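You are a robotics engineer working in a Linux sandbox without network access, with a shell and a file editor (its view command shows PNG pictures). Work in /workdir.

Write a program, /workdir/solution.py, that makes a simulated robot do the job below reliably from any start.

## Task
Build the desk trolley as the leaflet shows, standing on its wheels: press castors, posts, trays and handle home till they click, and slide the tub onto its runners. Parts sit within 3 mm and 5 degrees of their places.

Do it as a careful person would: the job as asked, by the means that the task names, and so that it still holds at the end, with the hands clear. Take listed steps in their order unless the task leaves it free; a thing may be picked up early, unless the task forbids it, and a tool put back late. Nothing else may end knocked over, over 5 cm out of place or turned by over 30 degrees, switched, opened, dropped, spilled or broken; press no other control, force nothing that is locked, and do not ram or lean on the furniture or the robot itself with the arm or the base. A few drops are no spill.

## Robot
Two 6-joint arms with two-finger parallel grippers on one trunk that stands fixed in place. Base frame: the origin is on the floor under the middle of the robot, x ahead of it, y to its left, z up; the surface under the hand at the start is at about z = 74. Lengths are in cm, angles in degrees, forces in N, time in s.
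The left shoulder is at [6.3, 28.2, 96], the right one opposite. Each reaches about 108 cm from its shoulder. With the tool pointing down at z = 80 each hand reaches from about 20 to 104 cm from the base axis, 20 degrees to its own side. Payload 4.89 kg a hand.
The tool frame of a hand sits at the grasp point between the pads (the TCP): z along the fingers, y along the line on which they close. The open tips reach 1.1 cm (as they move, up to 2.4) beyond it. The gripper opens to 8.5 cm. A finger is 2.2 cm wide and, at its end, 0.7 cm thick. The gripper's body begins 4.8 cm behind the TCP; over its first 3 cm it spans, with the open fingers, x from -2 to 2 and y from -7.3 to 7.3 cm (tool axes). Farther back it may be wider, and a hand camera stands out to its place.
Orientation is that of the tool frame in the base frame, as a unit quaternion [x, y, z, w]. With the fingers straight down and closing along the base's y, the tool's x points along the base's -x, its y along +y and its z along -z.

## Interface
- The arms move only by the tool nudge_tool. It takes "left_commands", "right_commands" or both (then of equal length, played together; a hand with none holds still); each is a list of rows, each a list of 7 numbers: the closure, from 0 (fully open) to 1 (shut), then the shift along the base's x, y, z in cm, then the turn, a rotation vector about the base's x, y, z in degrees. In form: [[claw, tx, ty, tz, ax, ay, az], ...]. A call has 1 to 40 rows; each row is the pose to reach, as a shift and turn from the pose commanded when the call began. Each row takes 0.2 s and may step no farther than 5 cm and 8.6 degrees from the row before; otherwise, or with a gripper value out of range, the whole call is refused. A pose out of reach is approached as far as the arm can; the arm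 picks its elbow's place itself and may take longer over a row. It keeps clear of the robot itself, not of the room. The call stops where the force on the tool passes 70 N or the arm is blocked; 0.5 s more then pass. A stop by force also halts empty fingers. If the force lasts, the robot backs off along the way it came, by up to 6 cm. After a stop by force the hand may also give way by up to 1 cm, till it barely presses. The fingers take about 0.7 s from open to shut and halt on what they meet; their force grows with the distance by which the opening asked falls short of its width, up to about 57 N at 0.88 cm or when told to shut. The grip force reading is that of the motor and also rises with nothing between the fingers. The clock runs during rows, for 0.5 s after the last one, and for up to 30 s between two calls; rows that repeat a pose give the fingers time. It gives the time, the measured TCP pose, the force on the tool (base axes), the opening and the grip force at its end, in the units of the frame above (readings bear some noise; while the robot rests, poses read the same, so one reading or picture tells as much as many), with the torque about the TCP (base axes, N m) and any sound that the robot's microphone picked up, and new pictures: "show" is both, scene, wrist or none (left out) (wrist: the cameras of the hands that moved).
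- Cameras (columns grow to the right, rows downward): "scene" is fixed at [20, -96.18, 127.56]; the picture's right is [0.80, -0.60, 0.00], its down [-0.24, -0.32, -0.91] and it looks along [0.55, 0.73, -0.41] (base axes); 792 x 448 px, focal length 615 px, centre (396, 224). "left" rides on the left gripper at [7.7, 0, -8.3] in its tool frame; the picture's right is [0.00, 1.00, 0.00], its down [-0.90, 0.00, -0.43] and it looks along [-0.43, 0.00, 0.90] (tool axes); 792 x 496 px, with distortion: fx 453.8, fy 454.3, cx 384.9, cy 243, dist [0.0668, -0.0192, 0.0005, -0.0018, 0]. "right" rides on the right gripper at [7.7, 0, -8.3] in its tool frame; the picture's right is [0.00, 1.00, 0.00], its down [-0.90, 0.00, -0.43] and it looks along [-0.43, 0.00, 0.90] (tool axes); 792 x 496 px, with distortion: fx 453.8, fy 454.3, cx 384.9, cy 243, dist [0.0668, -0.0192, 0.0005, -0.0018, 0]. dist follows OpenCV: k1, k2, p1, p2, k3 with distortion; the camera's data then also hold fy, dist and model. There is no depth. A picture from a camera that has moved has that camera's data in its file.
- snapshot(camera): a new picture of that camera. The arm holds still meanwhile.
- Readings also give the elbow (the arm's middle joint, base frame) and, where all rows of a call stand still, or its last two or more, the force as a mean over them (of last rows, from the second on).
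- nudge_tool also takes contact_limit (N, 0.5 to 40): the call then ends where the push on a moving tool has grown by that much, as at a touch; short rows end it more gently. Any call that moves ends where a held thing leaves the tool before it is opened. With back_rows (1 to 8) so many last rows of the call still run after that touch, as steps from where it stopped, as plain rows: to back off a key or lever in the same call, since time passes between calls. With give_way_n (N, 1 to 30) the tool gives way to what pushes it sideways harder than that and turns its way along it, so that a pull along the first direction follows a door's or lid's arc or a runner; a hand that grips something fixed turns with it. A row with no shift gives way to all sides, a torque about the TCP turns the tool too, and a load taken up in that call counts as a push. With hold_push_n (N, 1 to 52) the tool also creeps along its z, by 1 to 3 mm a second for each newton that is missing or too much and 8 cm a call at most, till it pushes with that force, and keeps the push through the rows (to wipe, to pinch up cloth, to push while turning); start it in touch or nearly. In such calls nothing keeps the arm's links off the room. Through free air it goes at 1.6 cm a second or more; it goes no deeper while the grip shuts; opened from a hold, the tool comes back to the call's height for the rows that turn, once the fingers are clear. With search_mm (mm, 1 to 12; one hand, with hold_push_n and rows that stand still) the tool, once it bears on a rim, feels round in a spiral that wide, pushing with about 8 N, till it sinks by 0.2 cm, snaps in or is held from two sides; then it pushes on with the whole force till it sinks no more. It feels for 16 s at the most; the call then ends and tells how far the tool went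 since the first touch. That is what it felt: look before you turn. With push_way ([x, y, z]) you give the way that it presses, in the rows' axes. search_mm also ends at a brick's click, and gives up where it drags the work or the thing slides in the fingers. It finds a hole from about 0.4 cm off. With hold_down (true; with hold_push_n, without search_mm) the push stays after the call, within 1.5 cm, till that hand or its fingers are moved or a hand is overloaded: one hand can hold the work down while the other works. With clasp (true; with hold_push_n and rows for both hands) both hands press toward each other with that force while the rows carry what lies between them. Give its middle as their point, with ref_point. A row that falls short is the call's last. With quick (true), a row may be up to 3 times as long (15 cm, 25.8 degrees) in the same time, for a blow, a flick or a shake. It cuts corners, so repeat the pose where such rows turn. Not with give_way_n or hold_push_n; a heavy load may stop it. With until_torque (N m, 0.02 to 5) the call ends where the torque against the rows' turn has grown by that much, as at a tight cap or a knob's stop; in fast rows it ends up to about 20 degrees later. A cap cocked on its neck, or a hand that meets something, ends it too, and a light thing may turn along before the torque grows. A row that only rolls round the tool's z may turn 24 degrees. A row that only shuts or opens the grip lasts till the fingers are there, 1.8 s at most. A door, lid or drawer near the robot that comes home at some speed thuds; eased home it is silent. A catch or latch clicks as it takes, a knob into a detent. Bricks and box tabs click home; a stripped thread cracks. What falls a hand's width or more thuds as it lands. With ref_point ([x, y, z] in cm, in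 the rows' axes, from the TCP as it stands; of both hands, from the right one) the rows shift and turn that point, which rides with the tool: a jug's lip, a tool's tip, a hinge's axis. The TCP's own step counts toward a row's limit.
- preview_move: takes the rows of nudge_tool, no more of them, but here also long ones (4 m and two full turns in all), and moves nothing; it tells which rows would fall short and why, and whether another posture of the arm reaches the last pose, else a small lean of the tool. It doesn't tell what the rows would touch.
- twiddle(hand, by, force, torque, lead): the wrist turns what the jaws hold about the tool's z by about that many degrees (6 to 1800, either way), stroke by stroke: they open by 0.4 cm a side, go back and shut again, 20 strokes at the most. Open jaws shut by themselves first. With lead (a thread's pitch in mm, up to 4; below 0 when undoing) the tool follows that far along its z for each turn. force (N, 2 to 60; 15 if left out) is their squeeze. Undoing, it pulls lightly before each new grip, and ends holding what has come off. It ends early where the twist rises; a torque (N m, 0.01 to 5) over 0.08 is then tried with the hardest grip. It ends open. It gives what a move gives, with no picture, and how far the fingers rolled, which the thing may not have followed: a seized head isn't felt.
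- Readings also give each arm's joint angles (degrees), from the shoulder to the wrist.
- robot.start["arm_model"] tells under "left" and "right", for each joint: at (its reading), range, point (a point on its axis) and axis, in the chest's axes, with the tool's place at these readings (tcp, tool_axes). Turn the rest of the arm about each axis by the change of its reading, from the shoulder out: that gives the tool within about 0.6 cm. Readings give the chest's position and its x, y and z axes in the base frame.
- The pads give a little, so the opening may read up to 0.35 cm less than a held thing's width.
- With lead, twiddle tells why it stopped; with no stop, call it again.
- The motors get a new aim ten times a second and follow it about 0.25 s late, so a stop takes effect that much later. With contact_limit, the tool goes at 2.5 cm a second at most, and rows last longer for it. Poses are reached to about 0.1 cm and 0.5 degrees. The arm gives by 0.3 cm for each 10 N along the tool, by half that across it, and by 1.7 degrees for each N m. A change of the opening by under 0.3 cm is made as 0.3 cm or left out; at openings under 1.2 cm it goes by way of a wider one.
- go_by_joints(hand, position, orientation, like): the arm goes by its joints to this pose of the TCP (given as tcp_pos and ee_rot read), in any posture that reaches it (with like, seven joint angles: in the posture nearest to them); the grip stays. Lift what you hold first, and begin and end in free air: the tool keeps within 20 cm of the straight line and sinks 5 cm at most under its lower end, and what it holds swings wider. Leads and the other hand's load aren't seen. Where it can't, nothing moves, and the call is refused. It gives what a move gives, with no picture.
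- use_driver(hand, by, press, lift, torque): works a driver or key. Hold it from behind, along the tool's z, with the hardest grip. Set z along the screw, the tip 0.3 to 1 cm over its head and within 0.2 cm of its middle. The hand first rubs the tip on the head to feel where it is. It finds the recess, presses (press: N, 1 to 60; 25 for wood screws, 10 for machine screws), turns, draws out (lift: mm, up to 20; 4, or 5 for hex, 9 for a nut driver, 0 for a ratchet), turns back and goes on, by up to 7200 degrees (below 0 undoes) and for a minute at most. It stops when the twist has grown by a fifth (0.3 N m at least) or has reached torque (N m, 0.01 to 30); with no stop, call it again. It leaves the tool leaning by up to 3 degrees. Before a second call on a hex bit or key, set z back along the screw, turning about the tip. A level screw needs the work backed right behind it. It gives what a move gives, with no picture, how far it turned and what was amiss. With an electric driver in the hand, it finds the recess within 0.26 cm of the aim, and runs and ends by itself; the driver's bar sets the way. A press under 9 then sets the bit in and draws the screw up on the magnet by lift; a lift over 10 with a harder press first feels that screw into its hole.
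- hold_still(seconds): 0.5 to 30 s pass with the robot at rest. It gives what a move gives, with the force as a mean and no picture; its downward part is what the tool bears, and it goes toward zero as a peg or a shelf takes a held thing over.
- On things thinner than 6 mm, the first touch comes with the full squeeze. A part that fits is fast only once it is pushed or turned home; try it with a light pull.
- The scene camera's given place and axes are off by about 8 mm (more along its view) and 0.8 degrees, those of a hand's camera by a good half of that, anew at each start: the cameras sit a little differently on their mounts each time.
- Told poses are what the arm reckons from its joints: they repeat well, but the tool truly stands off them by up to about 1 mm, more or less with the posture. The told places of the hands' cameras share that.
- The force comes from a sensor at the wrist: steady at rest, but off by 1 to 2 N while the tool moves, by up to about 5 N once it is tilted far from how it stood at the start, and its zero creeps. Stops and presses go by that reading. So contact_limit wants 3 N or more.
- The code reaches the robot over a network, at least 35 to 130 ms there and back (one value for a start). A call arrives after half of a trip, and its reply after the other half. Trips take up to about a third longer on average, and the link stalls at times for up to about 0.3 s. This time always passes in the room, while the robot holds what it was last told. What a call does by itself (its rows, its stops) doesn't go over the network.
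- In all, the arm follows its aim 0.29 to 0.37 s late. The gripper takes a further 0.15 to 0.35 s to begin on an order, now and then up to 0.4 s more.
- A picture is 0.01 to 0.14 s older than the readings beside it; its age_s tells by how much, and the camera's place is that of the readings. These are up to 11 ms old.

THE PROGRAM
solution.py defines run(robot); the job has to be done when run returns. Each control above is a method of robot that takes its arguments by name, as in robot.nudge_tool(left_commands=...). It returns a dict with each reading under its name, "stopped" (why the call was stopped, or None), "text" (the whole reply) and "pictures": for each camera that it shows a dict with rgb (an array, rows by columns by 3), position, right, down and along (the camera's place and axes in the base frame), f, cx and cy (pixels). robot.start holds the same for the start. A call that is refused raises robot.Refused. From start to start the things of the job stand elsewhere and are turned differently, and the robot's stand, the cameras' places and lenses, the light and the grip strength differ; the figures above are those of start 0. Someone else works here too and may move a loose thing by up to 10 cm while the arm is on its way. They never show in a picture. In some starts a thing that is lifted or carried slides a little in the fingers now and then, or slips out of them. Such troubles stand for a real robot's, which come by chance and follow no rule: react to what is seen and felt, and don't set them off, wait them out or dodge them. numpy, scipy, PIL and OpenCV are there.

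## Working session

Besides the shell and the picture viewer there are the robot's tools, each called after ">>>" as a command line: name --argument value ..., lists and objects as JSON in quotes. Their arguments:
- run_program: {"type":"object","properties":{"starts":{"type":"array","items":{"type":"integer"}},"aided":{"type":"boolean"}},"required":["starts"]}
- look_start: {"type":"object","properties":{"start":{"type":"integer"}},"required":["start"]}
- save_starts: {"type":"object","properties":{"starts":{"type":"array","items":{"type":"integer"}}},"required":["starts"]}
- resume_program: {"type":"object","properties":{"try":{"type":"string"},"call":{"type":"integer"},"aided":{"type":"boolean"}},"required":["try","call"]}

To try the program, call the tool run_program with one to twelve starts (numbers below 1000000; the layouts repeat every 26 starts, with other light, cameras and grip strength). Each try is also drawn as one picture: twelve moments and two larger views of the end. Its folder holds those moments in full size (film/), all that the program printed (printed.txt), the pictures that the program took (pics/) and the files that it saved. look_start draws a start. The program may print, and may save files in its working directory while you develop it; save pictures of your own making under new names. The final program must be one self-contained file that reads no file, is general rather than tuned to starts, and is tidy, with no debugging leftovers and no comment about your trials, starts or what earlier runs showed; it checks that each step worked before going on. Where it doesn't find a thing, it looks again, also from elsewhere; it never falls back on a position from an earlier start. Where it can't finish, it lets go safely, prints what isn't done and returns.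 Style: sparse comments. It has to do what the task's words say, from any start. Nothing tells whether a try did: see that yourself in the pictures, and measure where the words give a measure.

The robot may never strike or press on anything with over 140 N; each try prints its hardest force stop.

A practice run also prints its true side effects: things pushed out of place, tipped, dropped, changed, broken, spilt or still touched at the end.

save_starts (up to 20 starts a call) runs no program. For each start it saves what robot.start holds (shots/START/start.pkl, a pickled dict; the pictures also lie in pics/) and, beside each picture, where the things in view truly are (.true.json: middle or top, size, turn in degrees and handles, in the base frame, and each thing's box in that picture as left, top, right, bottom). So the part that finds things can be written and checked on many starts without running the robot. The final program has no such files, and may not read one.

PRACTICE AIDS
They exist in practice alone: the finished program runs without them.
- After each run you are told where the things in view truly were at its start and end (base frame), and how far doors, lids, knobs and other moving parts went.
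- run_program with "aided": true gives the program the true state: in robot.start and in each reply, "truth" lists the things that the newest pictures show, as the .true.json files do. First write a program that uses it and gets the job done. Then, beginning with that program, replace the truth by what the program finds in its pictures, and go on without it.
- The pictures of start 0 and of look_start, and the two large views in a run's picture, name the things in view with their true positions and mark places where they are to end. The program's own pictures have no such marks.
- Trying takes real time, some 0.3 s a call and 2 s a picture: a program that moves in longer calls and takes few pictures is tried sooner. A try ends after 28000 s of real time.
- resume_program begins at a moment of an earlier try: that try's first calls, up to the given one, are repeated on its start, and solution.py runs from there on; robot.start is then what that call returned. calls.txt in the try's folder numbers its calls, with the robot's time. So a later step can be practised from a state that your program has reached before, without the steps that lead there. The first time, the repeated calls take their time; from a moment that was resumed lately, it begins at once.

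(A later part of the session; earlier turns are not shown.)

```bash
cd /workdir; cat src/j_job.py
```

```text
# ---------------------------------------------------------------- the job

HARDEST = 52
DEPTH = 1.1
TOP = pose(None, 2 * TIER * Z)
HANDLE_SEAT = shifted(TOP, (CORNERS[0, 0], 0, RIM))
TUB_HOME = shifted(TOP, -(TUB_HANGS + TUB_RIM) * Z)
BAR_GRASPS = bar_grasps((0, 15, -15, 30, -30, 45, -45), (0, 20, -20, 35, -35), (0, 1.5, -1.5), (1.0, 1.7))
END_GRASPS = wall_grasps((WALL / 2 - WALL_X, 0, 2 * TIER + 1.4), X)


def holding_grasps(side):
    """For the hand that steadies the trolley: by a long wall of its top, by its end or by its handle."""
    walls = [grasp for x in (0, 2.5, -2.5, 5, -5)
             for grasp in wall_grasps((x, side[1] * (WALL_Y - WALL / 2), 2 * TIER + 1.4), Y, abs(x) / 25)]
    bar = [Grasp(HANDLE_SEAT @ grasp.T, grasp.width, grasp.opening, grasp.cost + 0.6) for grasp in BAR_GRASPS]
    return walls + END_GRASPS + bar


def grasps_away_from(seat):
    """By the walls of the tray that has this seat at a corner."""
    return [Grasp(shifted(grasp.T, (seat[2, 3] - RIM) * Z), WALL, grasp.opening, grasp.cost)
            for grasp in GRASPS["shelf"] if math.dist(grasp.T[:2, 3], seat[:2, 3]) > 12]


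def both_ways(seat):
    return [(0.0, seat @ flat(0, 0, 0, yaw)) for yaw in (0, 180)]


class Builder(Handler):
    """Puts the trolley together. A seat is a part's pose in the trolley's axes, once it is home."""

    def __init__(self, robot):
        super().__init__(robot)
        self.tub, self.tub_off = None, 0.0
        self.unloaded = np.zeros(3)

    def goals(self, seats):
        return [(cost, self.trolley.T @ seat) for cost, seat in seats]

    def fetch(self, name, seats, grasps=None, avoid=()):
        """Takes up a loose part so that it can go into one of the seats; gives the arm and that seat."""
        if not self.parts(name):
            raise Trouble(f"no {name} is in view")
        plan_for = lambda thing, *skip: self.choose(thing, grasps or GRASPS[name], self.goals(seats), None, avoid, skip)
        effort = lambda thing: (plan_for(thing) or Plan(100 - bool(self.any_grasp(thing)))).cost
        thing = min(self.parts(name), key=lambda thing: effort(thing) + math.dist(thing.middle, self.trolley.middle) / 40)
        for _ in range(4):
            self.inspect(thing)
            plan = plan_for(thing)
            if plan:
                self.pick(plan.arm, thing, plan.grasp)
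                if plan.grasp.swings:
                    plan.arm.hold, plan.arm.swing = inv(plan.hold), -19.0
                return plan.arm, seats[plan.goal][1]
            plan = self.any_grasp(thing)
            if not plan:
                self.make_room(thing)
                continue
            self.pick(plan.arm, thing, plan.grasp)
            if name == "handle":
                if not self.choose(thing, grasps, self.goals(seats), [self.other(plan.arm)], held=True):
                    plan = self.hand_over(plan.arm, GRASPS[name])
                plan = self.hand_over(plan.arm, grasps, self.goals(seats))
                return plan.arm, seats[plan.goal][1]
            self.put_aside(plan.arm, serves=lambda T: getattr(plan_for(new_part(name, T), thing), "cost", np.inf) < 4)
        raise Trouble(f"the {name} can't be gripped as it has to be")

    def any_grasp(self, thing, skip=(), extra=()):
        """A grasp with which the thing can also be put down again."""
        apron = Thing("apron", Shape().box((self.table.edge - 8, -99, TABLE - 1), (self.table.edge, 99, TABLE), 0), np.eye(4))
        return self.choose(thing, GRASPS[thing.name], extra=[apron, *extra], skip=skip)

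    def make_room(self, thing):
        """Moves a neighbour that keeps the fingers from the thing."""
        near = [other for other in self.parts() + [self.trolley] * (not self.upright) if other is not thing]
        near = sorted(near, key=lambda other: room_for(thing, [thing.T], [other], 9)[0])[:3]
        zone = Thing("zone", Shape().box(thing.bounds[0] - 1.5, thing.bounds[1] + 1.5), thing.T)
        for skip in [[other] for other in near] + [near[:2], near]:
            freed = lambda *moved: getattr(self.any_grasp(thing, skip, moved), "cost", np.inf) < 3
            for other in skip if freed() else ():
                if other is self.trolley:
                    return self.drag(self.way_off(thing))
                if self.any_grasp(other):
                    return self.clear_away(other, zone, lambda T: freed(new_part(other.name, T)))
        raise Trouble(f"the {thing.name} can't be gripped where it lies")

    def clear_away(self, part, zone, serves=None):
        self.inspect(part)
        plan = self.any_grasp(part)
        if not plan:
            raise Trouble(f"the {part.name} is in the way")
        self.pick(plan.arm, part, plan.grasp)
        self.put_aside(plan.arm, [zone], serves)

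    def tool_for(self, arm, seat):
        return self.trolley.T @ seat @ inv(arm.hold)

    def bring(self, arm, seat, offset, spots=(0.3 * Z,)):
        """Holds the load off its seat by offset, with the load and the trolley measured there."""
        self.travel(arm, shifted(self.tool_for(arm, seat), offset + 1.2 * unit(offset)))
        for _ in range(3):
            before = self.tool_for(arm, seat)
            self.measure(arm, (self.trolley.T @ seat)[:3, 3] + spots, 1 if arm.load.name in ("castor", "post") else 2)
            if not self.settle(arm, shifted(self.tool_for(arm, seat), offset), 5):
                break
            far, bent = apart(before, self.tool_for(arm, seat))
            if far < 0.5 and bent < 3:
                return
        raise Trouble(f"the {arm.load.name} didn't come to its place")

    def insert(self, arm, seat):
        """Lowers the load into its seat as far as it goes freely; gives the tool's pose for when it is home."""
        for _ in range(4):
            self.bring(arm, seat, (DEPTH + 1.0) * Z)
            self.make_way(arm, [shifted(self.tool_for(arm, seat), -2 * Z)])
            self.unloaded, self.snapped = arm.force, False
            if (self.thread if arm.grasp.swings else self.probe)(arm, seat):
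                return self.tool_for(arm, seat)
            self.shift(arm, 1.5 * Z)
            wedged = (arm.force - self.unloaded)[2] < -1.4
            if wedged:
                self.slide(arm, shifted(self.tool_for(arm, seat), 0.15 * Z), 0.3, 12)
                return self.tool_for(arm, seat)
        raise Trouble(f"the {arm.load.name} doesn't go into its place")

    def thread(self, arm, seat):
        """Sets the tip of a hanging castor in its hole, then brings the stem upright."""
        goal, home = self.tool_for(arm, seat), self.trolley.T @ seat
        tip = apply(home @ about_axle(arm.swing), -STEM * Z) - apply(home, -STEM * Z)
        self.settle(arm, shifted(goal, (DEPTH + 0.4) * Z - tip))
        for by in ((DEPTH - 0.2) * Z - tip, (DEPTH - 0.4) * Z, 0.15 * Z):
            if not self.slide(arm, shifted(goal, by), 0.3, 5):
                break
        return arm.T[2, 3] - goal[2, 3] < 0.5

    def probe(self, arm, seat):
        """Dips the load into its seat; where it meets the rim, again a little aside. Wide parts tilt, so they get less push."""
        goal, first = self.tool_for(arm, seat), self.random.uniform(0, 360)
        low, entered, step = (0.3, 1.02, 0.14) if arm.load.name == "post" else (0.65, 0.9, 0.09)
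        for aside in [0 * X] + [turn(Z, first + 60 * k) @ (step * X) for k in range(6)]:
            over, dipped = (shifted(goal, aside + height * Z) for height in (DEPTH + 0.45, low))
            up = shifted(arm.aim, max(over[2, 3] - arm.aim[2, 3], 0) * Z)
            self.follow(arm, [up, up, over, over, *straight(over, dipped, 0.2), dipped], contact_limit=20)
            if arm.T[2, 3] - goal[2, 3] < entered:
                if arm.load.name == "post":
                    return True
                self.slide(arm, shifted(goal, aside + 0.15 * Z), 0.2, 8)
                if arm.T[2, 3] - goal[2, 3] < 0.36:
                    return True
        return False

    def press(self, arm, floor, way=-Z):
        """Pushes on step by step till a click is heard, but not below floor; tells whether it was."""
        for _ in range(14):
            if self.snapped or (arm.force - self.unloaded)[2] > HARDEST or arm.T[2, 3] < floor:
                break
            self.shift(arm, 0.35 * way)
        self.relax(arm)
        return self.snapped

    def poke(self, thing, point, holds=None):
        """Presses a point of a seated part with the shut fingertips; with holds, the other hand steadies the trolley."""
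        plan = self.choose(thing, touches(point, 0.0))
        if not plan:
            raise Trouble(f"the {thing.name} can't be reached to press it")
        arm, place = plan.arm, inv(self.trolley.T) @ thing.T
        if holds:
            avoid = [part for by in (0, 6) for part in arm.things(backed(thing.T @ plan.grasp.T, by), 0.0)]
            with contextlib.suppress(Trouble):
                self.steady(self.other(arm), holds, avoid)
            thing.T = self.trolley.T @ place
        self.approach(arm, thing, plan.grasp, [0.2, 0.2, 0.05, 0.1, 0.1, 1])
        self.unloaded, self.snapped = arm.force, False
        done = self.press(arm, arm.T[2, 3] - 1.6)
        self.shift(arm, 6 * Z)
        if self.other(arm).grasp:
            self.let_go(self.other(arm))
        if not done:
            raise Trouble(f"the {thing.name} didn't click home")

    def attach(self, thing, seat):
        shape = Shape().add(self.trolley.shape, np.zeros(3))
        if thing.name == "castor":
            shape.add(SWIVEL, seat[:3, 3] - SWIVEL.rods[0][1])
            self.wheel_seats.append(seat)
        else:
            shape.add(thing.shape, seat[:3, 3])
        if thing.name == "top":
            self.trolley.T = self.trolley.T @ pose(seat[:3, :3])
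        self.trolley.reshape(shape)
        self.things.remove(thing)
        self.wanted[thing.name] -= 1

    def seated(self, name, seats):
        """The part that lies loose in one of the seats, and that seat."""
        marks = {"handle": CORNERS[:2] * Y, "post": [0 * Z, 4 * Z]}.get(name, CORNERS)
        for thing, (_, seat) in itertools.product(self.parts(name), seats):
            if np.linalg.norm(apply(thing.T, marks) - apply(self.trolley.T @ seat, marks), axis=1).max() < 1.15:
                return thing, seat

    def lay_in(self, name, seats, grasps=None):
        """Lays a part into one of the seats, and looks whether it lies there."""
        arm, seat = self.fetch(name, seats, grasps)
        thing = arm.load
        self.insert(arm, seat)
        self.relax(arm)
        self.let_go(arm)
        P = apply(thing.T, thing.core[::1 + len(thing.core) // 12])
        views = [self.watch(self.other(arm), P, thing)]
        views.append(self.watch(arm, P, thing, [views[0].eye]))
        self.trolley.T = self.levelled(self.trolley.T)
        fits = register(views, [thing.fit([0.3, 0.3, 0.3, 4, 4, 2]), self.trolley.fit(STANDING)])
        thing.T, self.trolley.T = (fit.T for fit in fits)
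        if min(fit.score for fit in fits) < TRUSTED or not self.seated(name, seats):
            raise Trouble(f"the {name} doesn't lie in its seat")
        return thing, seat

    def mount_castor(self, corner):
        outward = heading(np.sign(corner))
        seats = [(abs(by) / 60, flat(*corner[:2], -STUB, outward + by) @ UPSIDE_DOWN) for by in range(-165, 181, 15)]
        arm, seat = self.fetch("castor", seats)
        for _ in range(3):
            goal = self.insert(arm, seat)
            if self.press(arm, goal[2, 3] - 0.35):
                castor = arm.load
                self.let_go(arm)
                return self.attach(castor, seat)
            self.shift(arm, 3 * Z)
        raise Trouble("the castor didn't click home")

    def mount_post(self, corner, tier):
        """A trolley that has rolled may have a wheel turned inward, and tips under the push unless it is held."""
        seats = [(0.0, flat(*corner[:2], tier * TIER + RIM, spin)) for spin in range(0, 360, 15)]
        post, seat = self.seated("post", seats) or (None, None)
        done = False
        if not post:
            arm, seat = self.fetch("post", seats)
            post, goal = arm.load, self.insert(arm, seat)
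            done = self.press(arm, np.inf if self.rolled else goal[2, 3] - 0.5)
            self.let_go(arm)
            post.T = self.trolley.T @ seat
        if not done:
            self.poke(post, POST * Z, grasps_away_from(seat))
        self.attach(post, seat)

    def mount_tray(self, name, tier):
        seats = both_ways(pose(None, tier * TIER * Z))
        if name == "top":
            seats = [(2.0 * ((self.trolley.T @ seat)[1, 0] > 0), seat) for _, seat in seats]
        tray, seat = self.seated(name, seats) or self.lay_in(name, seats)
        self.poke(tray, FLOOR * Z)
        self.attach(tray, seat)

    def steady(self, arm, grasps, avoid):
        """Takes hold of the trolley's top, clear of what the other arm is going to do; follows how that shifts it."""
        plan = self.choose(self.trolley, grasps, arms=[arm], extra=avoid)
        if not plan:
            raise Trouble("the trolley can't be held")
        seen = lambda: adjust([self.look(arm)], [self.trolley.fit(LYING)], FINE, others=bodies(self.things, self.trolley)).T
        measured = self.trolley.T
        self.approach(arm, self.trolley, plan.grasp, STANDING)
        self.trolley.T = before = seen()
        self.close(arm, self.trolley, plan.grasp)
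        self.trolley.T = seen() @ inv(before) @ (measured if apart(measured, before)[0] < 0.6 else before)

    def mount_handle(self):
        seats = [(0.0, HANDLE_SEAT)]
        handle, seat = self.seated("handle", seats) or self.lay_in("handle", seats, BAR_GRASPS)
        outward = self.trolley.T[:3, 0]
        arm = self.left if outward[1] > 0 else self.right
        for inward in (0.4, 0.25, 0.55):
            plan = self.choose(handle, bar_grasps((0, 15), (10, 0, -10, 25), (0,), (1.0,)), arms=[arm])
            if not plan:
                break
            if not self.other(arm).grasp:
                self.steady(self.other(arm), END_GRASPS, arm.things(handle.T @ plan.grasp.T, 3.4))
            self.seize(arm, handle, plan.grasp, [0.3, 0.3, 0.1, 2, 2, 1])
            self.unloaded, self.snapped = arm.force, False
            start = arm.aim
            done = self.press(arm, arm.T[2, 3] - 1.0, -Z - inward * outward)
            self.slide(arm, start)
            self.let_go(arm)
            if done:
                self.let_go(self.other(arm))
                return self.attach(handle, seat)
        raise Trouble("the handle didn't click home")

    def enter(self, arm, seat, out):
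        """Slides the tub's flange into the runners, one corner ahead for more play; tells whether they bear it."""
        goal, axes = self.tool_for(arm, seat), self.trolley.T[:3, :3]
        square = shifted(goal, 7.2 * axes @ out)
        skew = swung(square, turn(Z, -5 * out[1]), apply(self.trolley.T, 6.6 * X + 6.2 * out))
        stops = [shifted(T, axes @ (x * X - depth * out)) for T, x, depth in
                 ((skew, -0.25, -1.1), (skew, -0.25, 0.55), (skew, 0.2, 0.55), (square, 0.2, 0.6), (square, 0, 1.2))]
        self.settle(arm, stops[0], 5)
        if not (all(self.slide(arm, T, 0.25, 4) for T in stops[1:]) and self.slide(arm, goal, 0.8, 8)):
            return False
        self.pause()
        self.unloaded = arm.force
        for _ in range(5):
            self.shift(arm, -0.2 * Z)
            self.pause()
            if (arm.force - self.unloaded)[2] > 1.2:
                return self.slide(arm, shifted(goal, -0.3 * Z))
        self.slide(arm, goal)
        return False

    def hang_tub(self):
        """Slides the tub onto its runners as far as the fingers can hold it."""
        out = Y * -np.sign(self.trolley.T[0, 1])
        away = lambda by: by * self.trolley.T[:3, :3] @ out
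        plan = self.choose(self.trolley, holding_grasps(-out), arms=[self.left])
        avoid = [Thing(thing.name, thing.shape, shifted(thing.T, away(by) - 3 * Y)) for by in (0, -10)
                 for thing in (self.left.things(self.trolley.T @ plan.grasp.T, 3.0) if plan else ())]
        arm, seat = self.fetch("tub", both_ways(shifted(TUB_HOME, 5.2 * out + 0.25 * Z)), avoid=avoid)
        tub, holder = arm.load, self.other(arm)
        grip = arm.T[:3, 3] + 1.2 * arm.T[:3, 2]
        arm.hold = inv(arm.T) @ swung(tub.T, turn(np.cross(Z, tub.middle - grip), TUB_SAG), grip)
        for _ in range(2):  # held by its thin rim, the tub sags slowly till it comes to rest
            self.pause(24)
        mouth = [x * self.trolley.T[:3, 0] + away(2) + z * Z for x in (-9, 9) for z in (-5, 5)]
        for _ in range(4):
            self.bring(arm, seat, away(9.0), mouth)
            self.steady(holder, holding_grasps(-out), arm.things(self.tool_for(arm, seat), 3.0) + arm.things())
            if self.enter(arm, seat, out):
                break
            self.shift(arm, away(9.5 - (arm.T - self.tool_for(arm, seat))[:3, 3] @ away(1)), 1.0)
            self.let_go(holder)
        else:
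            raise Trouble("the tub doesn't go onto its runners")
        arm.grasp = Grasp(arm.grasp.T, WALL, 1.8)
        self.let_go(arm)
        self.tub, self.tub_off = tub, 5.2 * out[1]
        tub.name, self.wanted["tub"] = "hanging tub", 0

    def locate_tub(self, arm):
        """Finds how far the tub hangs from the middle of its runners."""
        tub, views = self.tub, []
        tub.T = self.trolley.T @ shifted(TUB_HOME, self.tub_off * Y)
        front = -5.9 * np.sign(tub.T[0, 1])
        P, ahead = apply(tub.T, [(x, front, z) for x in (-5.9, 5.9) for z in (0.5, 3.3)]), apply(tub.T, 6 * front * Y)
        for _ in range(2):
            views.append(self.watch(arm, P, tub, [ahead] + [view.eye for view in views], (64, 75, 84), (24, 30, 36)))
        self.trolley.T = refit(views, self.trolley.fit(STANDING), [tub.body]).T
        tub.T = self.trolley.T @ shifted(TUB_HOME, self.tub_off * Y)
        sliding = Fit(tub_shape(0.1), tub.T, [0.03, 0.5, 0.03, 0.1, 0.1, 0.2], axes=tub.T[:3, :3])
        fits = register(views, [sliding, self.trolley.fit(STANDING)], pinned=0)
        if min(fit.score for fit in fits) < TRUSTED:
            raise Trouble("the tub doesn't hang on its runners")
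        tub.T, self.trolley.T = (fit.T for fit in fits)
        self.tub_off = (inv(self.trolley.T) @ tub.T)[1, 3]

    def push_tub(self):
        """Pushes the tub to the middle of its runners with the fingertips, while the other hand holds the trolley."""
        free = [arm for arm in self.arms if not arm.grasp]
        arm = min(free, key=lambda arm: math.dist(arm.T[:3, 3], self.tub.middle))
        for _ in range(5):
            self.locate_tub(arm)
            if abs(self.tub_off) < 0.26:
                self.tub = None
                return
            way = -np.sign(self.tub_off) * Y
            along = self.trolley.T[:3, :3] @ way
            for tool in nudges(way):
                end = self.trolley.T @ shifted(TUB_HOME, -0.05 * way) @ tool
                start = shifted(end, -(abs(self.tub_off) + 2.5) * along)
                if self.clearance(arm, straight(start, end, 1.0), self.around(arm, [self.tub]), 4.5).min() > 0.2:
                    break
            else:
                raise Trouble("the tub can't be reached to push it")
            if not self.other(arm).grasp:
                self.steady(self.other(arm), holding_grasps(way), arm.things(start, 4.5) + arm.things(end, 4.5))
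            self.spread(arm, 4.5)
            self.travel(arm, start)
            self.settle(arm, start)
            self.slide(arm, end, 0.4, 8)
            self.pause()
            self.tub_off = -way[1] * min((end - arm.T)[:3, 3] @ along + 0.05, abs(self.tub_off))
            self.tub.T = self.trolley.T @ shifted(TUB_HOME, self.tub_off * Y)
            self.shift(arm, -4 * along, 2.0)
        raise Trouble("the tub is not in the middle of its runners")

    def sites(self, depths):
        """Places for the trolley to stand on, so far from the table's edge; the first depth is the best."""
        y = self.trolley.T[1, 3]
        sites = [(abs(dx - depths[0]) / 5 + abs(dy) / 20 + abs(yaw) / 25, flat(self.table.edge + dx, y + dy, TABLE + WHEELS_HIGH, end + yaw))
                 for dx in depths for dy in (0, -3, 3, -6, 6, -10, 10) for yaw in (0, 10, -10, 20, -20) for end in (90, -90)]
        room = room_for(self.trolley, [T for _, T in sites], self.things[1:], 4)
        return [(cost + (4 - gap) / 3, T) for (cost, T), gap in zip(sites, room) if gap > 0.8]

    def way_off(self, thing):
        """A short free way for the base that takes it off the thing."""
        start, others, ways = self.trolley.T, self.things[1:], []
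        least = min(room_for(self.trolley, [start], others)[0], 0.5) - 0.05
        for far, way in itertools.product((2, 3.5, 5, 7), range(0, 360, 15)):
            path = straight(start, shifted(start, turn(Z, way) @ (far * X)), 1.0)
            if path[-1][0, 3] > self.table.edge + 10 and room_for(self.trolley, path, others, 1).min() > least:
                gaps = [room_for(self.trolley, path[-1:], things, 4)[0] for things in ([thing], self.parts())]
                ways.append((gaps[0] + gaps[1] / 2 - far / 10, path))
        if not ways:
            raise Trouble("the base is hemmed in")
        return max(ways, key=lambda way: way[0])[1]

    def way_to_edge(self, things):
        """The freest way for the base to where a long side overhangs the table's edge."""
        start, ways = self.trolley.T, []
        square = turn(Z, -wrap(heading(start[:3, 0]) - 90, 180)) @ start[:3, :3]
        for dy, first in itertools.product((0, 1, -1, 2, -2, 4, -4, 6, -6, 9, -9), (0, 0.5, 1)):
            end = pose(square, (self.table.edge + WALL_Y - 3.5, start[1, 3] + dy, start[2, 3]))
            via = pose(square, start[:3, 3] + first * dy * Y)
            path = [T for a, b in ((start, via), (via, end)) for T in straight(a, b, 1.0)]
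            ways.append((min(room_for(self.trolley, path[1:], things).min(), 1.5) - abs(dy) / 40, path))
        return max(ways, key=lambda way: way[0])

    def drag(self, path):
        """Moves the upturned base under the open fingertips."""
        plan = self.choose(self.trolley, touches(np.zeros(3), 6.0, Z), [(0.0, path[-1])])
        if not plan:
            raise Trouble("the base can't be reached to move it")
        arm = plan.arm
        self.approach(arm, self.trolley, plan.grasp, STANDING)
        self.unloaded = arm.force
        for _ in range(8):
            if (arm.force - self.unloaded)[2] < 7:
                self.shift(arm, -0.25 * Z if (arm.force - self.unloaded)[2] > 2 else -0.4 * Z)
        hold = inv(self.trolley.T) @ arm.aim
        self.follow(arm, [shifted(T, (self.trolley.T - T)[2, 3] * Z) @ hold for T in path + path[-1:]])
        self.trolley.T = arm.aim @ inv(hold)
        self.shift(arm, 7 * Z)
        self.locate_trolley(arm)

    def drag_to_edge(self):
        """Clears the base's way, and what the trolley is going to stand in front of, and drags it."""
        path = self.way_to_edge(self.holders + self.parts("shelf", "top", "tub"))[1]
        y = path[-1][1, 3]
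        lane = Thing("lane", Shape().box((self.table.edge, y - 13, TABLE), (self.table.edge + 60, y + 13, TABLE + 9)), np.eye(4))
        for part in self.parts():
            if room_for(self.trolley, path, [part]).min() < 0.8 or lane.distance(part.middle[None])[0] < 0:
                self.clear_away(part, lane)
        self.drag(self.way_to_edge(self.things[1:])[1])

    def carry_base(self, grasps, depths):
        sites = self.sites(depths)
        plan = sites and self.choose(self.trolley, grasps, sites)
        if plan:
            self.pick(plan.arm, self.trolley, plan.grasp)
            inland = shifted(plan.arm.aim, (9, 0, 5))
            if not self.upright and self.route(plan.arm, inland, self.around(plan.arm))[0]:
                self.travel(plan.arm, inland)
            self.set_down(plan.arm, sites[plan.goal][1])
            self.locate_trolley(plan.arm)
        return plan

    def turn_over(self):
        """Stands the base on its wheels, well back from the table's edge."""
        for _ in range(4):
            if not self.upright and not self.carry_base(GRASPS["base"], (13, 12, 11)):
                self.drag_to_edge()
        if not self.upright:
            raise Trouble("the base can't be turned over")
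        if self.trolley.T[0, 3] < self.table.edge + 15:
            self.carry_base(GRASPS["shelf"], (19, 17, 21))

    def recover(self):
        """Frees the hands, and looks at everything afresh."""
        for arm in self.arms:
            if arm.grasp and not arm.load:
                self.let_go(arm)
        for arm in self.arms:
            if arm.load:
                views, corners = [], apply(self.trolley.T, CORNERS)
                with contextlib.suppress(Trouble):
                    for _ in range(3):
                        views.append(self.watch(self.other(arm), corners, self.trolley, [view.eye for view in views],
                                                (20, 35, 50), (42, 48)))
                    self.find_trolley(views)
                self.put_aside(arm)
        if self.calibrated:
            self.take_stock(self.sweep())

    def persist(self, step, *args):
        for tries in range(7):
            self.whim = max(tries - 1, 0)
            try:
                if tries:
                    self.recover()
                return step(*args)
            except Trouble as trouble:
                print(trouble)
        raise Trouble("giving up")

    def far_first(self):
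        return sorted(CORNERS, key=lambda corner: -math.dist(apply(self.trolley.T, corner), self.left.shoulder))

    def build(self):
        self.persist(self.calibrate)
        for corner in self.far_first():
            self.persist(self.mount_castor, corner)
        self.persist(self.turn_over)
        for tier, tray in enumerate(("shelf", "top")):
            for corner in self.far_first():
                self.persist(self.mount_post, corner, tier)
            self.persist(self.mount_tray, tray, tier + 1)
        self.persist(self.mount_handle)
        self.persist(self.hang_tub)
        self.persist(self.push_tub)

    def withdraw(self):
        """Lets go of everything, and takes the hands away."""
        for arm in sorted(self.arms, key=lambda arm: arm.load is None):
            try:
                if arm.load:
                    self.put_aside(arm)
            except Trouble:
                self.slide(arm, shifted(arm.aim, (TABLE - arm.load.corners()[:, 2].min()) * Z), 0.5, 5)
            if arm.grasp:
                self.let_go(arm)
        for arm in self.arms:
            with contextlib.suppress(Trouble):
                self.park(arm)

    def undone(self):
        return [f"{count} x {name}" for name, count in self.wanted.items() if count] + ["pushing the tub in"] * bool(self.tub)


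def run(robot):
    builder = Builder(robot)
    try:
        builder.build()
    except Trouble:
        print("Not done:", ", ".join(builder.undone()))
    else:
        print("The trolley is built.")
    with contextlib.suppress(Trouble):
        builder.withdraw()
```

```bash
cd /workdir; cat src/i_grasp.py
```

```text
# ---------------------------------------------------------------- taking hold

class Grasp:
    """A tool pose in a part's axes. A castor held by its wheel swings, so it has other such poses later."""

    def __init__(self, T, width, opening, cost=0.0, later=None):
        self.T, self.width, self.opening, self.cost = T, width, opening, cost
        self.swings, self.later = bool(later), later or [(0.0, T)]
        self.back = 6.0

    def run_up(self, T):
        return [backed(T, share * self.back) for share in (0, 0.25, 0.5, 1)]


def jaws(point, closing, lean, depth, way=-Z):
    """The tool pose that has the point between its pads, depth beyond the TCP."""
    R = frame(way, closing) @ turn(Y, -lean)
    return pose(R, point - depth * R[:, 2])


def fan(point, closing, leans, depths, width, opening, cost=0.0, way=-Z, fussy=1 / 60):
    """Grasps that share a closing line; the first lean and depth are the best."""
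    return [Grasp(jaws(point, side * closing, lean, depth, way), width, opening,
                  cost + fussy * abs(lean - leans[0]) + 0.4 * abs(depth - depths[0]))
            for side in (1, -1) for lean in leans for depth in depths]


def castor_grasps():
    grasps = []
    for side, depth, opening in itertools.product((Y, -Y), (1.3, 1.8, 2.3), (4.2, 3.4)):
        later = [(abs(lean - 25) / 80, jaws(AXLE, side, lean, depth)) for lean in (25, 10, 40, -10, -25)]
        grasps += [Grasp(jaws(AXLE, side, lean, depth), WHEEL_WIDTH, opening, 0.6 * depth - 0.4 * opening + 0.9, later)
                   for lean in range(0, 360, 12)]
    leans = [side * lean for lean in range(35, 126, 10) for side in (1, -1)]
    grasps += fan(AXLE + 0.05 * X, X, leans, (1.2, 1.7, 2.2), 3.1, 4.6, 1.0, fussy=0)
    for z, spin in itertools.product((0, -0.5), (0, 65, 90, 115)):
        grasps += fan(z * Z, turn(Z, spin) @ Y, leans, (1.6, 1.9), 1.45, 2.4, 1.5, fussy=0)
    return grasps


def post_grasps():
    return [grasp for spin in range(0, 180, 15) for below, cost in ((1.2, 0), (2.6, 0.5))
            for grasp in fan((POST - below) * Z, turn(Z, spin) @ Y, (30, 20, 40, 50, 58), (0, 0.8, 1.6, 2.3), 2.0, 3.6, cost)]


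def wall_grasps(point, closing, cost=0.0):
    return fan(np.array(point), closing, (10, -5, 25, -20, 35, -35, 45), (1.7, 2.1, 2.5), WALL, 3.0, cost, fussy=1 / 120)


def tray_grasps():
    long = [((x, k * (WALL_Y - WALL / 2), 1.4), Y, abs(x) / 15) for k in (1, -1) for x in (-5, -2.5, 0, 2.5, 5)]
    short = [((k * (WALL_X - WALL / 2), y, 1.4), X, 1.0) for k in (1, -1) for y in (-1.5, 0, 1.5)]
    return [grasp for spot in long + short for grasp in wall_grasps(*spot)]


def bar_grasps(rolls, leans, places, depths):
    return [grasp for roll in rolls for y in places
            for grasp in fan(BAR + y * Y, turn(Y, roll) @ X, leans, depths, 1.58, 3.4, abs(y) / 8, turn(Y, roll) @ -Z, 1 / 120)]


def leg_grasps():
    """By one leg of the handle, which leaves its bar to the other hand."""
    return [grasp for side in (np.eye(3), MIRROR) for spot, width in ((LEG[0] - 0.6 * Z, 2.02), ((LEG[1] + LEG[2]) / 2, 1.6))
            for grasp in fan(spot @ side, Y, range(0, 360, 15), (1.0, 1.4, 1.7, 2.1), width, 3.4, 2 - width, fussy=0)]


def base_grasps():
    """Over the floor and the rim of a long side, from beside it."""
    grasps = [grasp for k in (1, -1) for x in (0, 2, -2)
              for grasp in fan(np.array([x, k * (WALL_Y - 1.5), RIM / 2]), Z, (0, 6, -6, 12, -12, 24, -24), (1.2, 1.7),
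                               2.55, 4.6, abs(x) / 5, -k * Y)]
    for grasp in grasps:
        grasp.back = 3.6
    return grasps


def touches(point, width, way=-Z):
    """The fingertips a little above a point, ready to press it."""
    return [Grasp(jaws(point - (0.7 + 1.1 * abs(np.sin(np.radians(lean)))) * way, turn(Z, spin) @ Y, lean, fingertip(width), way),
                  width, width, abs(lean) / 25) for spin in range(0, 360, 15) for lean in (0, 8, 16, 25)]


def nudges(way):
    """Tool poses with the open fingertips at the tub's wall, to push it that way."""
    for lean, side in itertools.product(np.radians((40, 50, 30)), (-X, X)):
        cos, sin = np.cos(lean), np.sin(lean)
        yield jaws(1.4 * Z - TUB_WALL * way - 1.1 * (cos * way + sin * Z), side * way[1], 0, fingertip(4.5), sin * way - cos * Z)


GRASPS = {"castor": castor_grasps(), "post": post_grasps(), "shelf": tray_grasps(), "top": tray_grasps(),
          "handle": leg_grasps(), "base": base_grasps(),
          "tub": [grasp for k in (1, -1) for x in (0, 2, -2) for grasp in wall_grasps((x, k * 5.9, 2.4), Y, abs(x) / 6)]}


def slant(poses):
    """A cost for tools that don't point down."""
    return (np.degrees(np.arccos(np.clip(-poses[:, 2, 2], -1, 1))) / 60) ** 2


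Plan = collections.namedtuple("Plan", "cost arm grasp hold goal", defaults=[None] * 4)


class Handler(Looker):
    """Takes things up and puts them down. With whim, it doesn't stick to the easiest grasp."""

    whim = 0.0

    def choose(self, thing, grasps, goals=None, arms=None, extra=(), skip=(), held=False):
        """The easiest free grasp with which the thing can be set into one of the goals, given as (cost, pose)."""
        known = {}

        def tightness(arm, grasp, T, placing):
            key = arm, grasp.opening, placing, (T.round(3) + 0.0).tobytes()
            if key not in known:
                things = self.around(arm, [self.other(arm), thing, *skip]) + list(extra)
                poses = grasp.run_up(T)
                room = self.clearance(arm, poses[:1], things, grasp.opening, 1.0)[0]
                if room > 0:
                    room = self.clearance(arm, poses + [shifted(T, up * Z) for up in (1.5, 4)], things, grasp.opening, 1.0).min()
                if room > 0 and not placing:
                    room = min(room, self.clearance(arm, poses, [thing], grasp.opening, 1.0).min())
                known[key] = np.inf if room < 0.17 else 2 * max(0.6 - room, 0)
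            return known[key]

        picks = thing.T @ np.array([grasp.T for grasp in grasps])
        options = []
        for arm in arms or self.arms:
            first = np.array([grasp.cost for grasp in grasps]) + (0 if held else arm.strain(picks) + slant(picks))
            whim = self.whim * self.random.random(len(grasps))
            options += [(cost + whim[k], arm, k) for k, cost in enumerate(first) if cost < 5]
        best = Plan(np.inf)
        for cost, arm, k in sorted(options, key=lambda option: option[0]):
            if cost >= best.cost:
                break
            grasp, ends = grasps[k], [(0.0, grasps[k].T, None)]
            if goals:
                ends = [(a + b, hold, j) for a, hold in grasp.later for j, (b, _) in enumerate(goals)]
                tools = np.array([goals[j][1] @ hold for _, hold, j in ends])
                more = np.array([end[0] for end in ends]) + arm.strain(tools) + slant(tools)
                ends = [(more[n], *ends[n][1:]) for n in np.argsort(more) if cost + more[n] < best.cost]
            if ends and not held:
                cost += tightness(arm, grasp, picks[k], False)
            for more, hold, j in ends:
                if cost + more >= best.cost:
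                    break
                total = cost + more + (tightness(arm, grasp, goals[j][1] @ hold, True) if goals else 0)
                if total < best.cost:
                    best = Plan(total, arm, grasp, hold, j)
        return best if best.arm else None

    def approach(self, arm, thing, grasp, spread):
        """Brings the open fingers round the thing, after a last look at it."""
        self.spread(arm, grasp.opening)
        self.make_way(arm, [backed(thing.T @ grasp.T, by) for by in (-3, 0, 3)])
        self.travel(arm, backed(thing.T @ grasp.T, grasp.back))
        if not confirm([self.look(arm)], thing, spread, bodies(self.things, thing)):
            raise Trouble(f"the {thing.name} is not where it was")
        other = self.other(arm)
        if other.load is thing:
            other.hold = inv(other.T) @ thing.T
        T = thing.T @ grasp.T
        if self.clearance(arm, grasp.run_up(T), width=grasp.opening, care=1).min() < 0:
            raise Trouble(f"there is no room for the fingers at the {thing.name}")
        if self.settle(arm, backed(T, min(4, grasp.back))):
            self.slide(arm, T, 0.8, 6)
        if apart(arm.T, T)[0] > 0.3:
            self.slide(arm, backed(T, grasp.back))
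            raise Trouble(f"the fingers didn't get to the {thing.name}")

    def seize(self, arm, thing, grasp, spread):
        self.approach(arm, thing, grasp, spread)
        self.close(arm, thing, grasp)

    def close(self, arm, thing, grasp):
        arm.grasp = grasp
        self.spread(arm, 0)
        if abs(arm.width - grasp.width) > 0.2 + 0.06 * grasp.width:
            self.let_go(arm)
            raise Trouble(f"the fingers missed the {thing.name}")

    def take(self, arm, thing, grasp):
        spread = [0.3, 0.3, 0.1, 1, 1, 3] if thing.name == "castor" or self.other(arm).load else [0.4, 0.4, 0.08, 0.3, 0.3, 2]
        self.seize(arm, thing, grasp, spread)
        arm.load, arm.hold, arm.held_width = thing, inv(arm.T) @ thing.T, arm.width
        arm.lay = thing.T[:3, :3]

    def pick(self, arm, thing, grasp):
        self.take(arm, thing, grasp)
        self.shift(arm, 4 * Z, 1.5)

    def let_go(self, arm):
        grasp, arm.grasp, arm.load = arm.grasp, None, None
        self.spread(arm, grasp.opening)
        ways = [backed(arm.aim, 6), shifted(arm.aim, 6 * Z), shifted(backed(arm.aim, 4), 4 * Z)]
        rooms = [self.clearance(arm, course(arm.side, arm.aim, T, 1.0), width=arm.gap).min() for T in ways]
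        self.slide(arm, ways[int(np.argmax(np.array(rooms) + (0.2, 0, 0)))], 2.0)

    def set_down(self, arm, T):
        """Lowers the load to that pose, or till it touches, and lets go."""
        goal = T @ inv(arm.hold)
        self.travel(arm, shifted(goal, 3.5 * Z))
        self.slide(arm, goal, 0.35, 5)
        self.relax(arm)
        arm.load.T = T
        self.let_go(arm)

    def elbow_room(self, things):
        """For each cell of the plan: how far it is from the things and from the table's edges."""
        free = (open_table(self.table, self.leaflet) & (PLAN[..., 0] > self.table.edge + 2)).astype(np.uint8)
        free = cv2.dilate(free, np.ones((1, 11), np.uint8))
        for thing in things:
            cv2.fillConvexPoly(free, cv2.convexHull(cells(thing.corners())[:, ::-1].copy()), 0)
        return CELL * cv2.distanceTransform(free, cv2.DIST_L2, 5)

    def put_aside(self, arm, avoid=(), serves=None):
        """Lays the load on a free spot of the table, the way that it lay before."""
        thing = arm.load
        room = self.elbow_room([other for other in self.things[2:] if other is not thing] + list(avoid))
        spots = PLAN[::4, ::4][room[::4, ::4] > 2]
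        poses, costs = [], []
        for yaw in range(-165, 181, 15):
            R = turn(Z, yaw) @ arm.lay
            T = np.tile(resting(thing.shape, pose(R, -R @ np.mean(thing.bounds, 0))), (len(spots), 1, 1))
            balls = filling(thing.shape, 0.8)
            under = apply(T[0], balls[:, :3])[:, :2] + spots[:, None]
            gap = (room[tuple(np.moveaxis(cells(under), 2, 0))] - balls[:, 3]).min(1)
            T[:, :2, 3] += spots
            tools = T @ inv(arm.hold)
            cost = arm.strain(tools) + slant(tools) + np.linalg.norm(spots - thing.middle[:2], axis=1) / 40 + abs(yaw) / 300
            poses += list(T[gap > 0.8])
            costs += list((cost + np.maximum(4.5 - gap, 0) ** 2 / 5)[gap > 0.8])
        grasp = Grasp(inv(arm.hold), arm.grasp.width, arm.grasp.opening)
        tried, free = [], []
        for k in np.argsort(costs)[:np.isfinite(costs).sum()]:
            T = poses[k]
            if len(tried) < 60 and all(far > 6 or bent > 20 for far, bent in (apart(T, other) for other in tried)):
                tried.append(T)
                if self.choose(thing, [grasp], [(0.0, shifted(T, 0.4 * Z))], [arm], held=True):
                    free.append(T)
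                    if not serves or serves(T):
                        return self.set_down(arm, T)
        if not free:
            raise Trouble(f"there is no free spot for the {thing.name}")
        self.set_down(arm, free[0])

    def hand_over(self, giver, grasps, goals=None):
        """Passes the load to the other hand, in a grasp that serves one of the goals."""
        taker, thing = self.other(giver), giver.load
        giving, balls = Thing("hand", hand_shape(3.4), inv(giver.hold)), filling(hand_shape(3.4), 0.3)
        fits = lambda grasp: min((giving.distance(apply(T, balls[:, :3]), 3) - balls[:, 3]).min() for T in grasp.run_up(grasp.T))
        plans = [self.choose(thing, [grasp], goals, [taker], held=True) for grasp in grasps if grasp.cost < 0.4 and fits(grasp) > 1]
        places = np.tile(np.eye(4), (20000, 1, 1))
        places[:, :3, :3] = Rotation.random(len(places), self.random).as_matrix()
        places[:, :3, 3] = self.random.uniform((self.table.edge + 10, -45, 84), (self.table.edge + 22, 30, 112), (len(places), 3))
        gives = places @ inv(giver.hold)
        first = giver.strain(gives) + slant(gives) + (places[:, 2, 3] - TABLE) / 20
        rest, free = self.around(giver, [taker, thing]), first < 4
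        for by in (0, 6):
            free[free] = self.clearance(giver, gives[free] @ pose(None, -by * Z), rest) > 2.5
        places, gives, first = places[free], gives[free], first[free]
        options = []
        for plan in filter(None, plans):
            takes = places @ plan.grasp.T
            cost = first + plan.cost + taker.strain(takes) + slant(takes)
            options += [(cost[k], k, plan) for k in np.argsort(cost)[:150] if np.isfinite(cost[k])]
        for _, k, plan in sorted(options, key=lambda option: option[0])[:1500]:
            give, take = giver.grasp.run_up(gives[k]), plan.grasp.run_up(places[k] @ plan.grasp.T)
            if (self.clearance(taker, take, rest, 3.4).min() > 2.5
                    and self.clearance(taker, take, giver.things(give[0], 3.4), 3.4).min() > 0.8
                    and self.clearance(giver, give, taker.things(take[0], 3.4), 3.4).min() > 0.8):
                break
        else:
            raise Trouble(f"there is no room to pass the {thing.name} on")
        self.travel(giver, gives[k])
        self.measure(giver)
        self.take(taker, thing, plan.grasp)
        taker.lay = giver.lay
        self.let_go(giver)
        return plan

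    def measure(self, arm, spots=(), helps=1):
        """Finds afresh how the load sits in the hand and, with spots on it to watch, where the trolley stands."""
        helper, thing = self.other(arm), arm.load
        P = apply(thing.T, thing.core[::1 + len(thing.core) // 12])
        P = np.vstack([P, *itertools.islice(itertools.cycle(spots), len(P) // 2)])
        self.pause()
        views = [self.look(arm)]
        if helps == 1:
            views.append(self.watch(helper, P, thing, [views[0].eye]))
        for _ in range(helps if helps > 1 else 0):
            views.append(self.watch(helper, P, thing, [view.eye for view in views[1:]], (64, 75, 84)))
        swings = arm.grasp.swings
        if swings:
            thing.T = thing.T @ about_axle(arm.swing)
        pivot = AXLE if swings else apply(inv(arm.hold), 1.2 * Z)
        fit = thing.fit([0.3, 0.06, 0.3, 2.5, 8 if swings else 4, 1.5], axes=arm.T[:3, :3], pivot=pivot)
        if len(spots):
            self.trolley.T = self.levelled(self.trolley.T)
            others = bodies([other for other in self.things if other is not thing], self.trolley)
            fits = register(views, [fit, self.trolley.fit(STANDING)], others)
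        else:
            fits = [refit(views, fit, bodies(self.things, thing))]
        if min(fit.score for fit in fits) < TRUSTED:
            raise Trouble(f"the {thing.name} or the trolley is not where it was")
        for body, fit in zip((thing, self.trolley), fits):
            body.T = fit.T
        if swings:
            arm.swing = np.degrees(np.arctan2(-thing.T[2, 0], thing.T[2, 2]))
            thing.T = thing.T @ about_axle(-arm.swing)
        arm.hold = inv(arm.T) @ thing.T
```

```bash
cd /workdir; cat src/f_robot.py
```

```text
# ---------------------------------------------------------------- moving

OPEN = 8.5
TRUNK = 22.8, 30
KNUCKLES = np.array([(0, 5.7, -8.5, 1.2), (0, -5.7, -8.5, 1.2), (0, 0, -12.8, 4.0), (0, 0, -9, 4.0), (8, 0, -9.8, -2.2)])
FOREARM_END = 7.9
LINK_RADII = np.array([8.9, 5.7, 6.7, 5.7, 5.4])
LINK, ALONG = portions(np.array([5, 1, 7, 3, 3]))
ALONG = ALONG + 0.5 / np.bincount(LINK)[LINK, None]
LINK_BALLS = np.eye(6)[LINK] * (1 - ALONG) + np.eye(6)[LINK + 1] * ALONG


def backed(T, by):
    return shifted(T, -by * T[:3, 2])


def off_trunk(corners):
    return np.maximum(corners[:, -1, 0] - TRUNK[0], np.abs(corners[:, -1, 1]) - TRUNK[1])


def carried(points, poses):
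    return points[:, :3] @ poses[:, :3, :3].transpose(0, 2, 1) + poses[:, None, :3, 3]


def off_itself(poses, corners):
    """How far the wrist keeps from the trunk, and the hand from its own forearm."""
    fold = np.linalg.norm(carried(KNUCKLES, poses) - corners[:, None, 3], axis=2) - KNUCKLES[:, 3] - FOREARM_END
    return np.minimum(fold.min(1), off_trunk(corners))


def nearest(P, r, things, care):
    """For each set of balls, its least distance from the things, up to care."""
    lo, hi = (P - r[:, None]).min(1), (P + r[:, None]).max(1)
    least = np.full(len(P), float(care))
    for thing in things:
        corners = thing.corners()
        near = ((lo < corners.max(0) + care) & (hi > corners.min(0) - care)).all(1)
        if near.any():
            least[near] = np.minimum(least[near], (thing.distance(P[near], r + care) - r).min(1))
    return least


def room_for(thing, poses, things, care=3.0):
    others = [other for other in things if other is not thing]
    return nearest(carried(thing.balls, np.asarray(poses)), thing.balls[:, 3], others, care)


class Arm:
    def __init__(self, name):
        self.name, self.side = name, 1 if name == "left" else -1
        self.camera = Camera()
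        self.claw, self.aim, self.short = 0.0, None, False
        self.grasp = self.load = self.hold = self.lay = None
        self.held_width = self.swing = 0.0

    def read(self, reply):
        get = lambda key: reply[self.name + "_" + key]
        self.T = pose(Rotation.from_quat(get("ee_rot")).as_matrix(), get("tcp_pos"))
        self.force, self.width = np.array(get("ft_force")), float(get("grip_width"))
        if self.load:
            self.load.T = self.T @ self.hold

    @property
    def gap(self):
        return round(max(self.width, 0.0), 1)

    @property
    def shoulder(self):
        return SHOULDER * (1, -self.side, 1)

    @property
    def rest(self):
        return pose(leaning(-10 * self.side, 10), (46, 46 * self.side, 104))

    def bearing(self, point):
        return heading(point - self.shoulder)

    def reaches(self, poses):
        return leeway(joints(self.side, poses)) >= 0

    def strain(self, poses):
        """A cost that grows toward the arm's limits, and is infinite at them."""
        q = joints(self.side, poses)
        spare = np.minimum(leeway(q), 6 * off_itself(np.asarray(poses), skeleton(self.side, q)[1]))
        return np.where(spare > 2, np.maximum(1 - spare / 15, 0) ** 2, np.inf)

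    def things(self, T=None, width=None):
        """The hand and the links as things in the other arm's way."""
        T = self.T if T is None else T
        points = skeleton(self.side, joints(self.side, [T]))[1][0]
        links = Shape()
        for a, b, r in zip(points, points[1:], LINK_RADII):
            links.rod(a - 0.85 * r * unit(b - a), b + 0.85 * r * unit(b - a), r)
        return [Thing("hand", hand_shape(self.gap if width is None else width), T), Thing("links", links, np.eye(4))]


class Mover:
    """The two arms among the things on the table."""

    def __init__(self, robot):
        self.robot = robot
        self.left, self.right = self.arms = [Arm(name) for name in HANDS]
        self.things = []
        self.snapped = False
        self.random = np.random.default_rng(1)
        self.read(robot.start)
        for arm in self.arms:
            arm.aim = arm.T

    def other(self, arm):
        return self.right if arm is self.left else self.left

    def read(self, reply):
        for arm in self.arms:
            arm.read(reply)
        self.snapped |= any(line.startswith("heard") and ("snap" in line or "click" in line)
                            for line in reply["text"].split("\n"))
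        for arm in self.arms:
            if arm.load and arm.width < 0.6 * arm.held_width:
                name, arm.load = arm.load.name, None
                raise Trouble(f"the {name} slipped out of the fingers")

    def pause(self, seconds=0.5):
        self.read(self.robot.hold_still(seconds=seconds))

    def look(self, arm):
        picture = self.robot.snapshot(camera=arm.name)["pictures"][arm.name]
        screens = [(hand_shape(arm.gap, False), arm.T)] + [thing.body for thing in self.other(arm).things()]
        return View(picture, arm.camera, screens)

    def follow(self, arm, poses, **options):
        """Runs through the poses; gives the reason if it was stopped."""
        poses = list(poses)
        while poses:
            rows = []
            for T in poses[:40]:
                row = np.concatenate([[arm.claw], T[:3, 3] - arm.aim[:3, 3], turn_vector(T[:3, :3] @ arm.aim[:3, :3].T)])
                if rows and (np.linalg.norm(row[4:] - rows[-1][4:]) > 8.4 or np.linalg.norm(row[4:]) > 150):
                    break
                rows.append(row)
            try:
                reply = self.robot.nudge_tool(**{arm.name + "_commands": np.array(rows).tolist()}, **options)
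            except self.robot.Refused as refusal:
                raise Trouble(f"a move was refused: {refusal}")
            aim, poses = poses[len(rows) - 1], poses[len(rows):]
            arm.read(reply)
            arm.short = "out of reach" in reply["text"] and max(apart(arm.T, aim)) > 0.8
            stopped = reply["stopped"] or arm.short and "out of reach"
            arm.aim = arm.T if stopped else aim
            self.read(reply)
            if stopped:
                return stopped

    def slide(self, arm, T, step=3.0, touch=None):
        """Straight to T. With touch, only till the push has grown by so much; tells whether it got there."""
        options = {"contact_limit": touch} if touch else {}
        for _ in range(3):
            stopped = self.follow(arm, [*course(arm.side, arm.aim, T, step), T], **options)
            if not stopped or "left the tool" not in stopped:
                break
        return not stopped

    def shift(self, arm, by, step=3.0, touch=None):
        return self.slide(arm, shifted(arm.aim, by), step, touch)

    def settle(self, arm, goal, touch=None):
        """In free air: to goal as the joints read it. Tells whether the hand is there."""
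        for _ in range(3):
            far, bent = apart(arm.T, goal)
            arm.aim = arm.T
            if far < 0.04 and bent < 0.2:
                return True
            if not self.slide(arm, goal, 1.5, touch if far > 0.3 else None):
                return False
        far, bent = apart(arm.T, goal)
        return far < 0.2 and bent < 1.0

    def relax(self, arm):
        """Takes the push off without moving."""
        self.slide(arm, arm.T)

    def spread(self, arm, width):
        claw = float(np.clip(1 - width / OPEN, 0, 1))
        if claw != arm.claw:
            arm.claw = claw
            for _ in range(4):
                before = arm.width
                if "force" in (self.follow(arm, [arm.aim] * 3) or ""):
                    raise Trouble("the fingers met something")
                if abs(arm.width - before) < 0.05 or abs(arm.width - width) < 0.15:
                    break

    def around(self, arm, skip=()):
        """The things in an arm's way; skip may name the other arm too."""
        other = self.other(arm)
        return [thing for thing in self.things if thing not in skip] + ([] if other in skip else other.things())

    def clearance(self, arm, poses, things=None, width=None, care=3.0, anyway=False):
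        """How near the arm comes to the things, for each pose; -99 where it can't be had. With no width: as it is now."""
        poses, things = np.asarray(poses), self.around(arm) if things is None else things
        q = joints(arm.side, poses)
        corners = skeleton(arm.side, q)[1]
        good = (leeway(q) >= 0) & (off_itself(poses, corners) > 0) | anyway
        result = np.full(len(poses), -99.0)
        balls = filling(hand_shape(arm.gap if width is None else width), 0.3)
        if arm.load and width is None:
            balls = np.vstack([balls, np.column_stack([apply(arm.hold, arm.load.balls[:, :3]), arm.load.balls[:, 3]])])
        if good.any():
            P = np.concatenate([carried(balls, poses[good]), LINK_BALLS @ corners[good]], 1)
            r = np.concatenate([balls[:, 3], LINK_RADII[LINK]])
            result[good] = nearest(P, r, [thing for thing in things if thing is not arm.load], care)
        return result

    def drawn_in(self, arm, T):
        """The pose moved toward the shoulder till it is in reach."""
        toward = unit((arm.shoulder - T[:3, 3]) * (1, 1, 0))
        poses = [shifted(T, toward * d) for d in range(0, 40, 2)]
        return poses[int(np.argmax(arm.reaches(poses)))]

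    def routes(self, arm, A, B):
        """Plain and low ways first, unless the robot has just cut one short."""
        raised = lambda T, z: self.drawn_in(arm, shifted(T, (z - T[2, 3]) * Z))
        if not arm.short:
            yield [B]
            for high in max(A[2, 3], B[2, 3]) + np.array([0, 4, 8, 13, 19, 26, 34]):
                up, over = raised(A, high), raised(B, high)
                for low in np.arange(A[2, 3], min(high - 2, A[2, 3] + 13), 4) if arm.load else ():
                    yield [raised(A, low), over, B]
                yield [up, over, B]
                if arm.load and apart(A, B)[1] > 45:
                    yield [up, pose(B[:3, :3], up[:3, 3]), over, B]
        middle = course(arm.side, A, B, 4.0)
        back = [shifted(backed(T, 5), 5 * Z) for T in (A, B)]
        aside = lambda T, far: shifted(T, far * self.random.uniform((-1, -0.4, -0.2), (0.4, 1, 1)) * (1, arm.side, 1))
        for k in range(60):
            via = aside(middle[self.random.integers(len(middle))], 28)
            yield [back[0], via, back[1], B] if k % 2 else [via, B]
        for k in range(120):
            yield [aside(A, 25), *[aside(arm.rest, 12)] * (k % 2), aside(B, 20), B]

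    def route(self, arm, goal, things):
        """Stops on a way to goal that keeps well off the things, and the poses along it."""
        start = arm.aim
        trunk_room = lambda poses: off_trunk(skeleton(arm.side, joints(arm.side, poses))[1]) / 2
        ends = self.clearance(arm, [start, goal], things, anyway=np.array([True, False]))
        trunk_ends = trunk_room([start, goal])
        cramped = self.clearance(arm, [start], [])[0] < 0
        best = -np.inf, None, None
        for stops in self.routes(arm, start, goal) if ends[1] >= 0 else ():
            stops = [b for a, b in zip([start] + stops, stops) if max(apart(a, b)) > 0.01 or b is goal]
            path = np.concatenate([course(arm.side, a, b, 2.0) for a, b in zip([start] + stops, stops)])
            q = joints(arm.side, [start, *path])
            if np.abs(np.diff(q, axis=0)).max() > 25 or leeway(q).min() < min(leeway(q)[0], 0) - 0.5:
                continue
            if arm.load and path[:, 0, 3].min() < min(start[0, 3], goal[0, 3], self.table.edge + 8) - 1:
                continue
            near = [np.linalg.norm(path[:, :3, 3] - T[:3, 3], axis=1) for T in (start, goal)]
            wanted = lambda ends: np.minimum(2.0, np.minimum(*(np.clip(c, -1, 2) - 0.25 + 0.12 * d for c, d in zip(ends, near))))
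            room = self.clearance(arm, path, things, anyway=np.arange(len(path)) < 3 * cramped)
            spare = np.minimum(room - wanted(ends), trunk_room(path) - wanted(trunk_ends)).min()
            if spare > best[0] and room.min() > np.clip(ends[0] - 0.1, -3, 0.3):
                best = spare, stops, path
            if best[0] >= 0:
                break
        return best[1:]

    def make_way(self, arm, poses):
        """Parks the other arm if it is idle and near any of the poses."""
        other = self.other(arm)
        if not other.grasp and self.clearance(arm, poses, other.things(), care=4, anyway=True).min() < 3:
            self.park(other)

    def travel(self, arm, goal, first=True):
        """To goal through free air; with first, an idle other arm has to make way."""
        other = self.other(arm)
        if first and not other.grasp:
            path = self.route(arm, goal, self.around(arm, [other]))[1]
            if path is not None:
                self.make_way(arm, path)
        for _ in range(6):
            stops = self.route(arm, goal, self.around(arm))[0]
            if stops and all(self.slide(arm, T, 3.0 if arm.load else 4.5) for T in stops):
                break
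            if stops and not arm.short:
                raise Trouble("the arm met something on its way")
            if first and not other.grasp:
                self.park(other)
        else:
            raise Trouble("there is no free way for the arm")
        if apart(arm.T, goal)[0] > 0.2 or apart(arm.T, goal)[1] > 0.7:
            self.pause()
        arm.aim = arm.T

    def park(self, arm):
        for up in (0, 8, 16):
            T = shifted(arm.rest, up * Z)
            if self.clearance(arm, [T])[0] > 2:
                return self.travel(arm, T, False) if apart(arm.T, T)[0] > 1 else None
```

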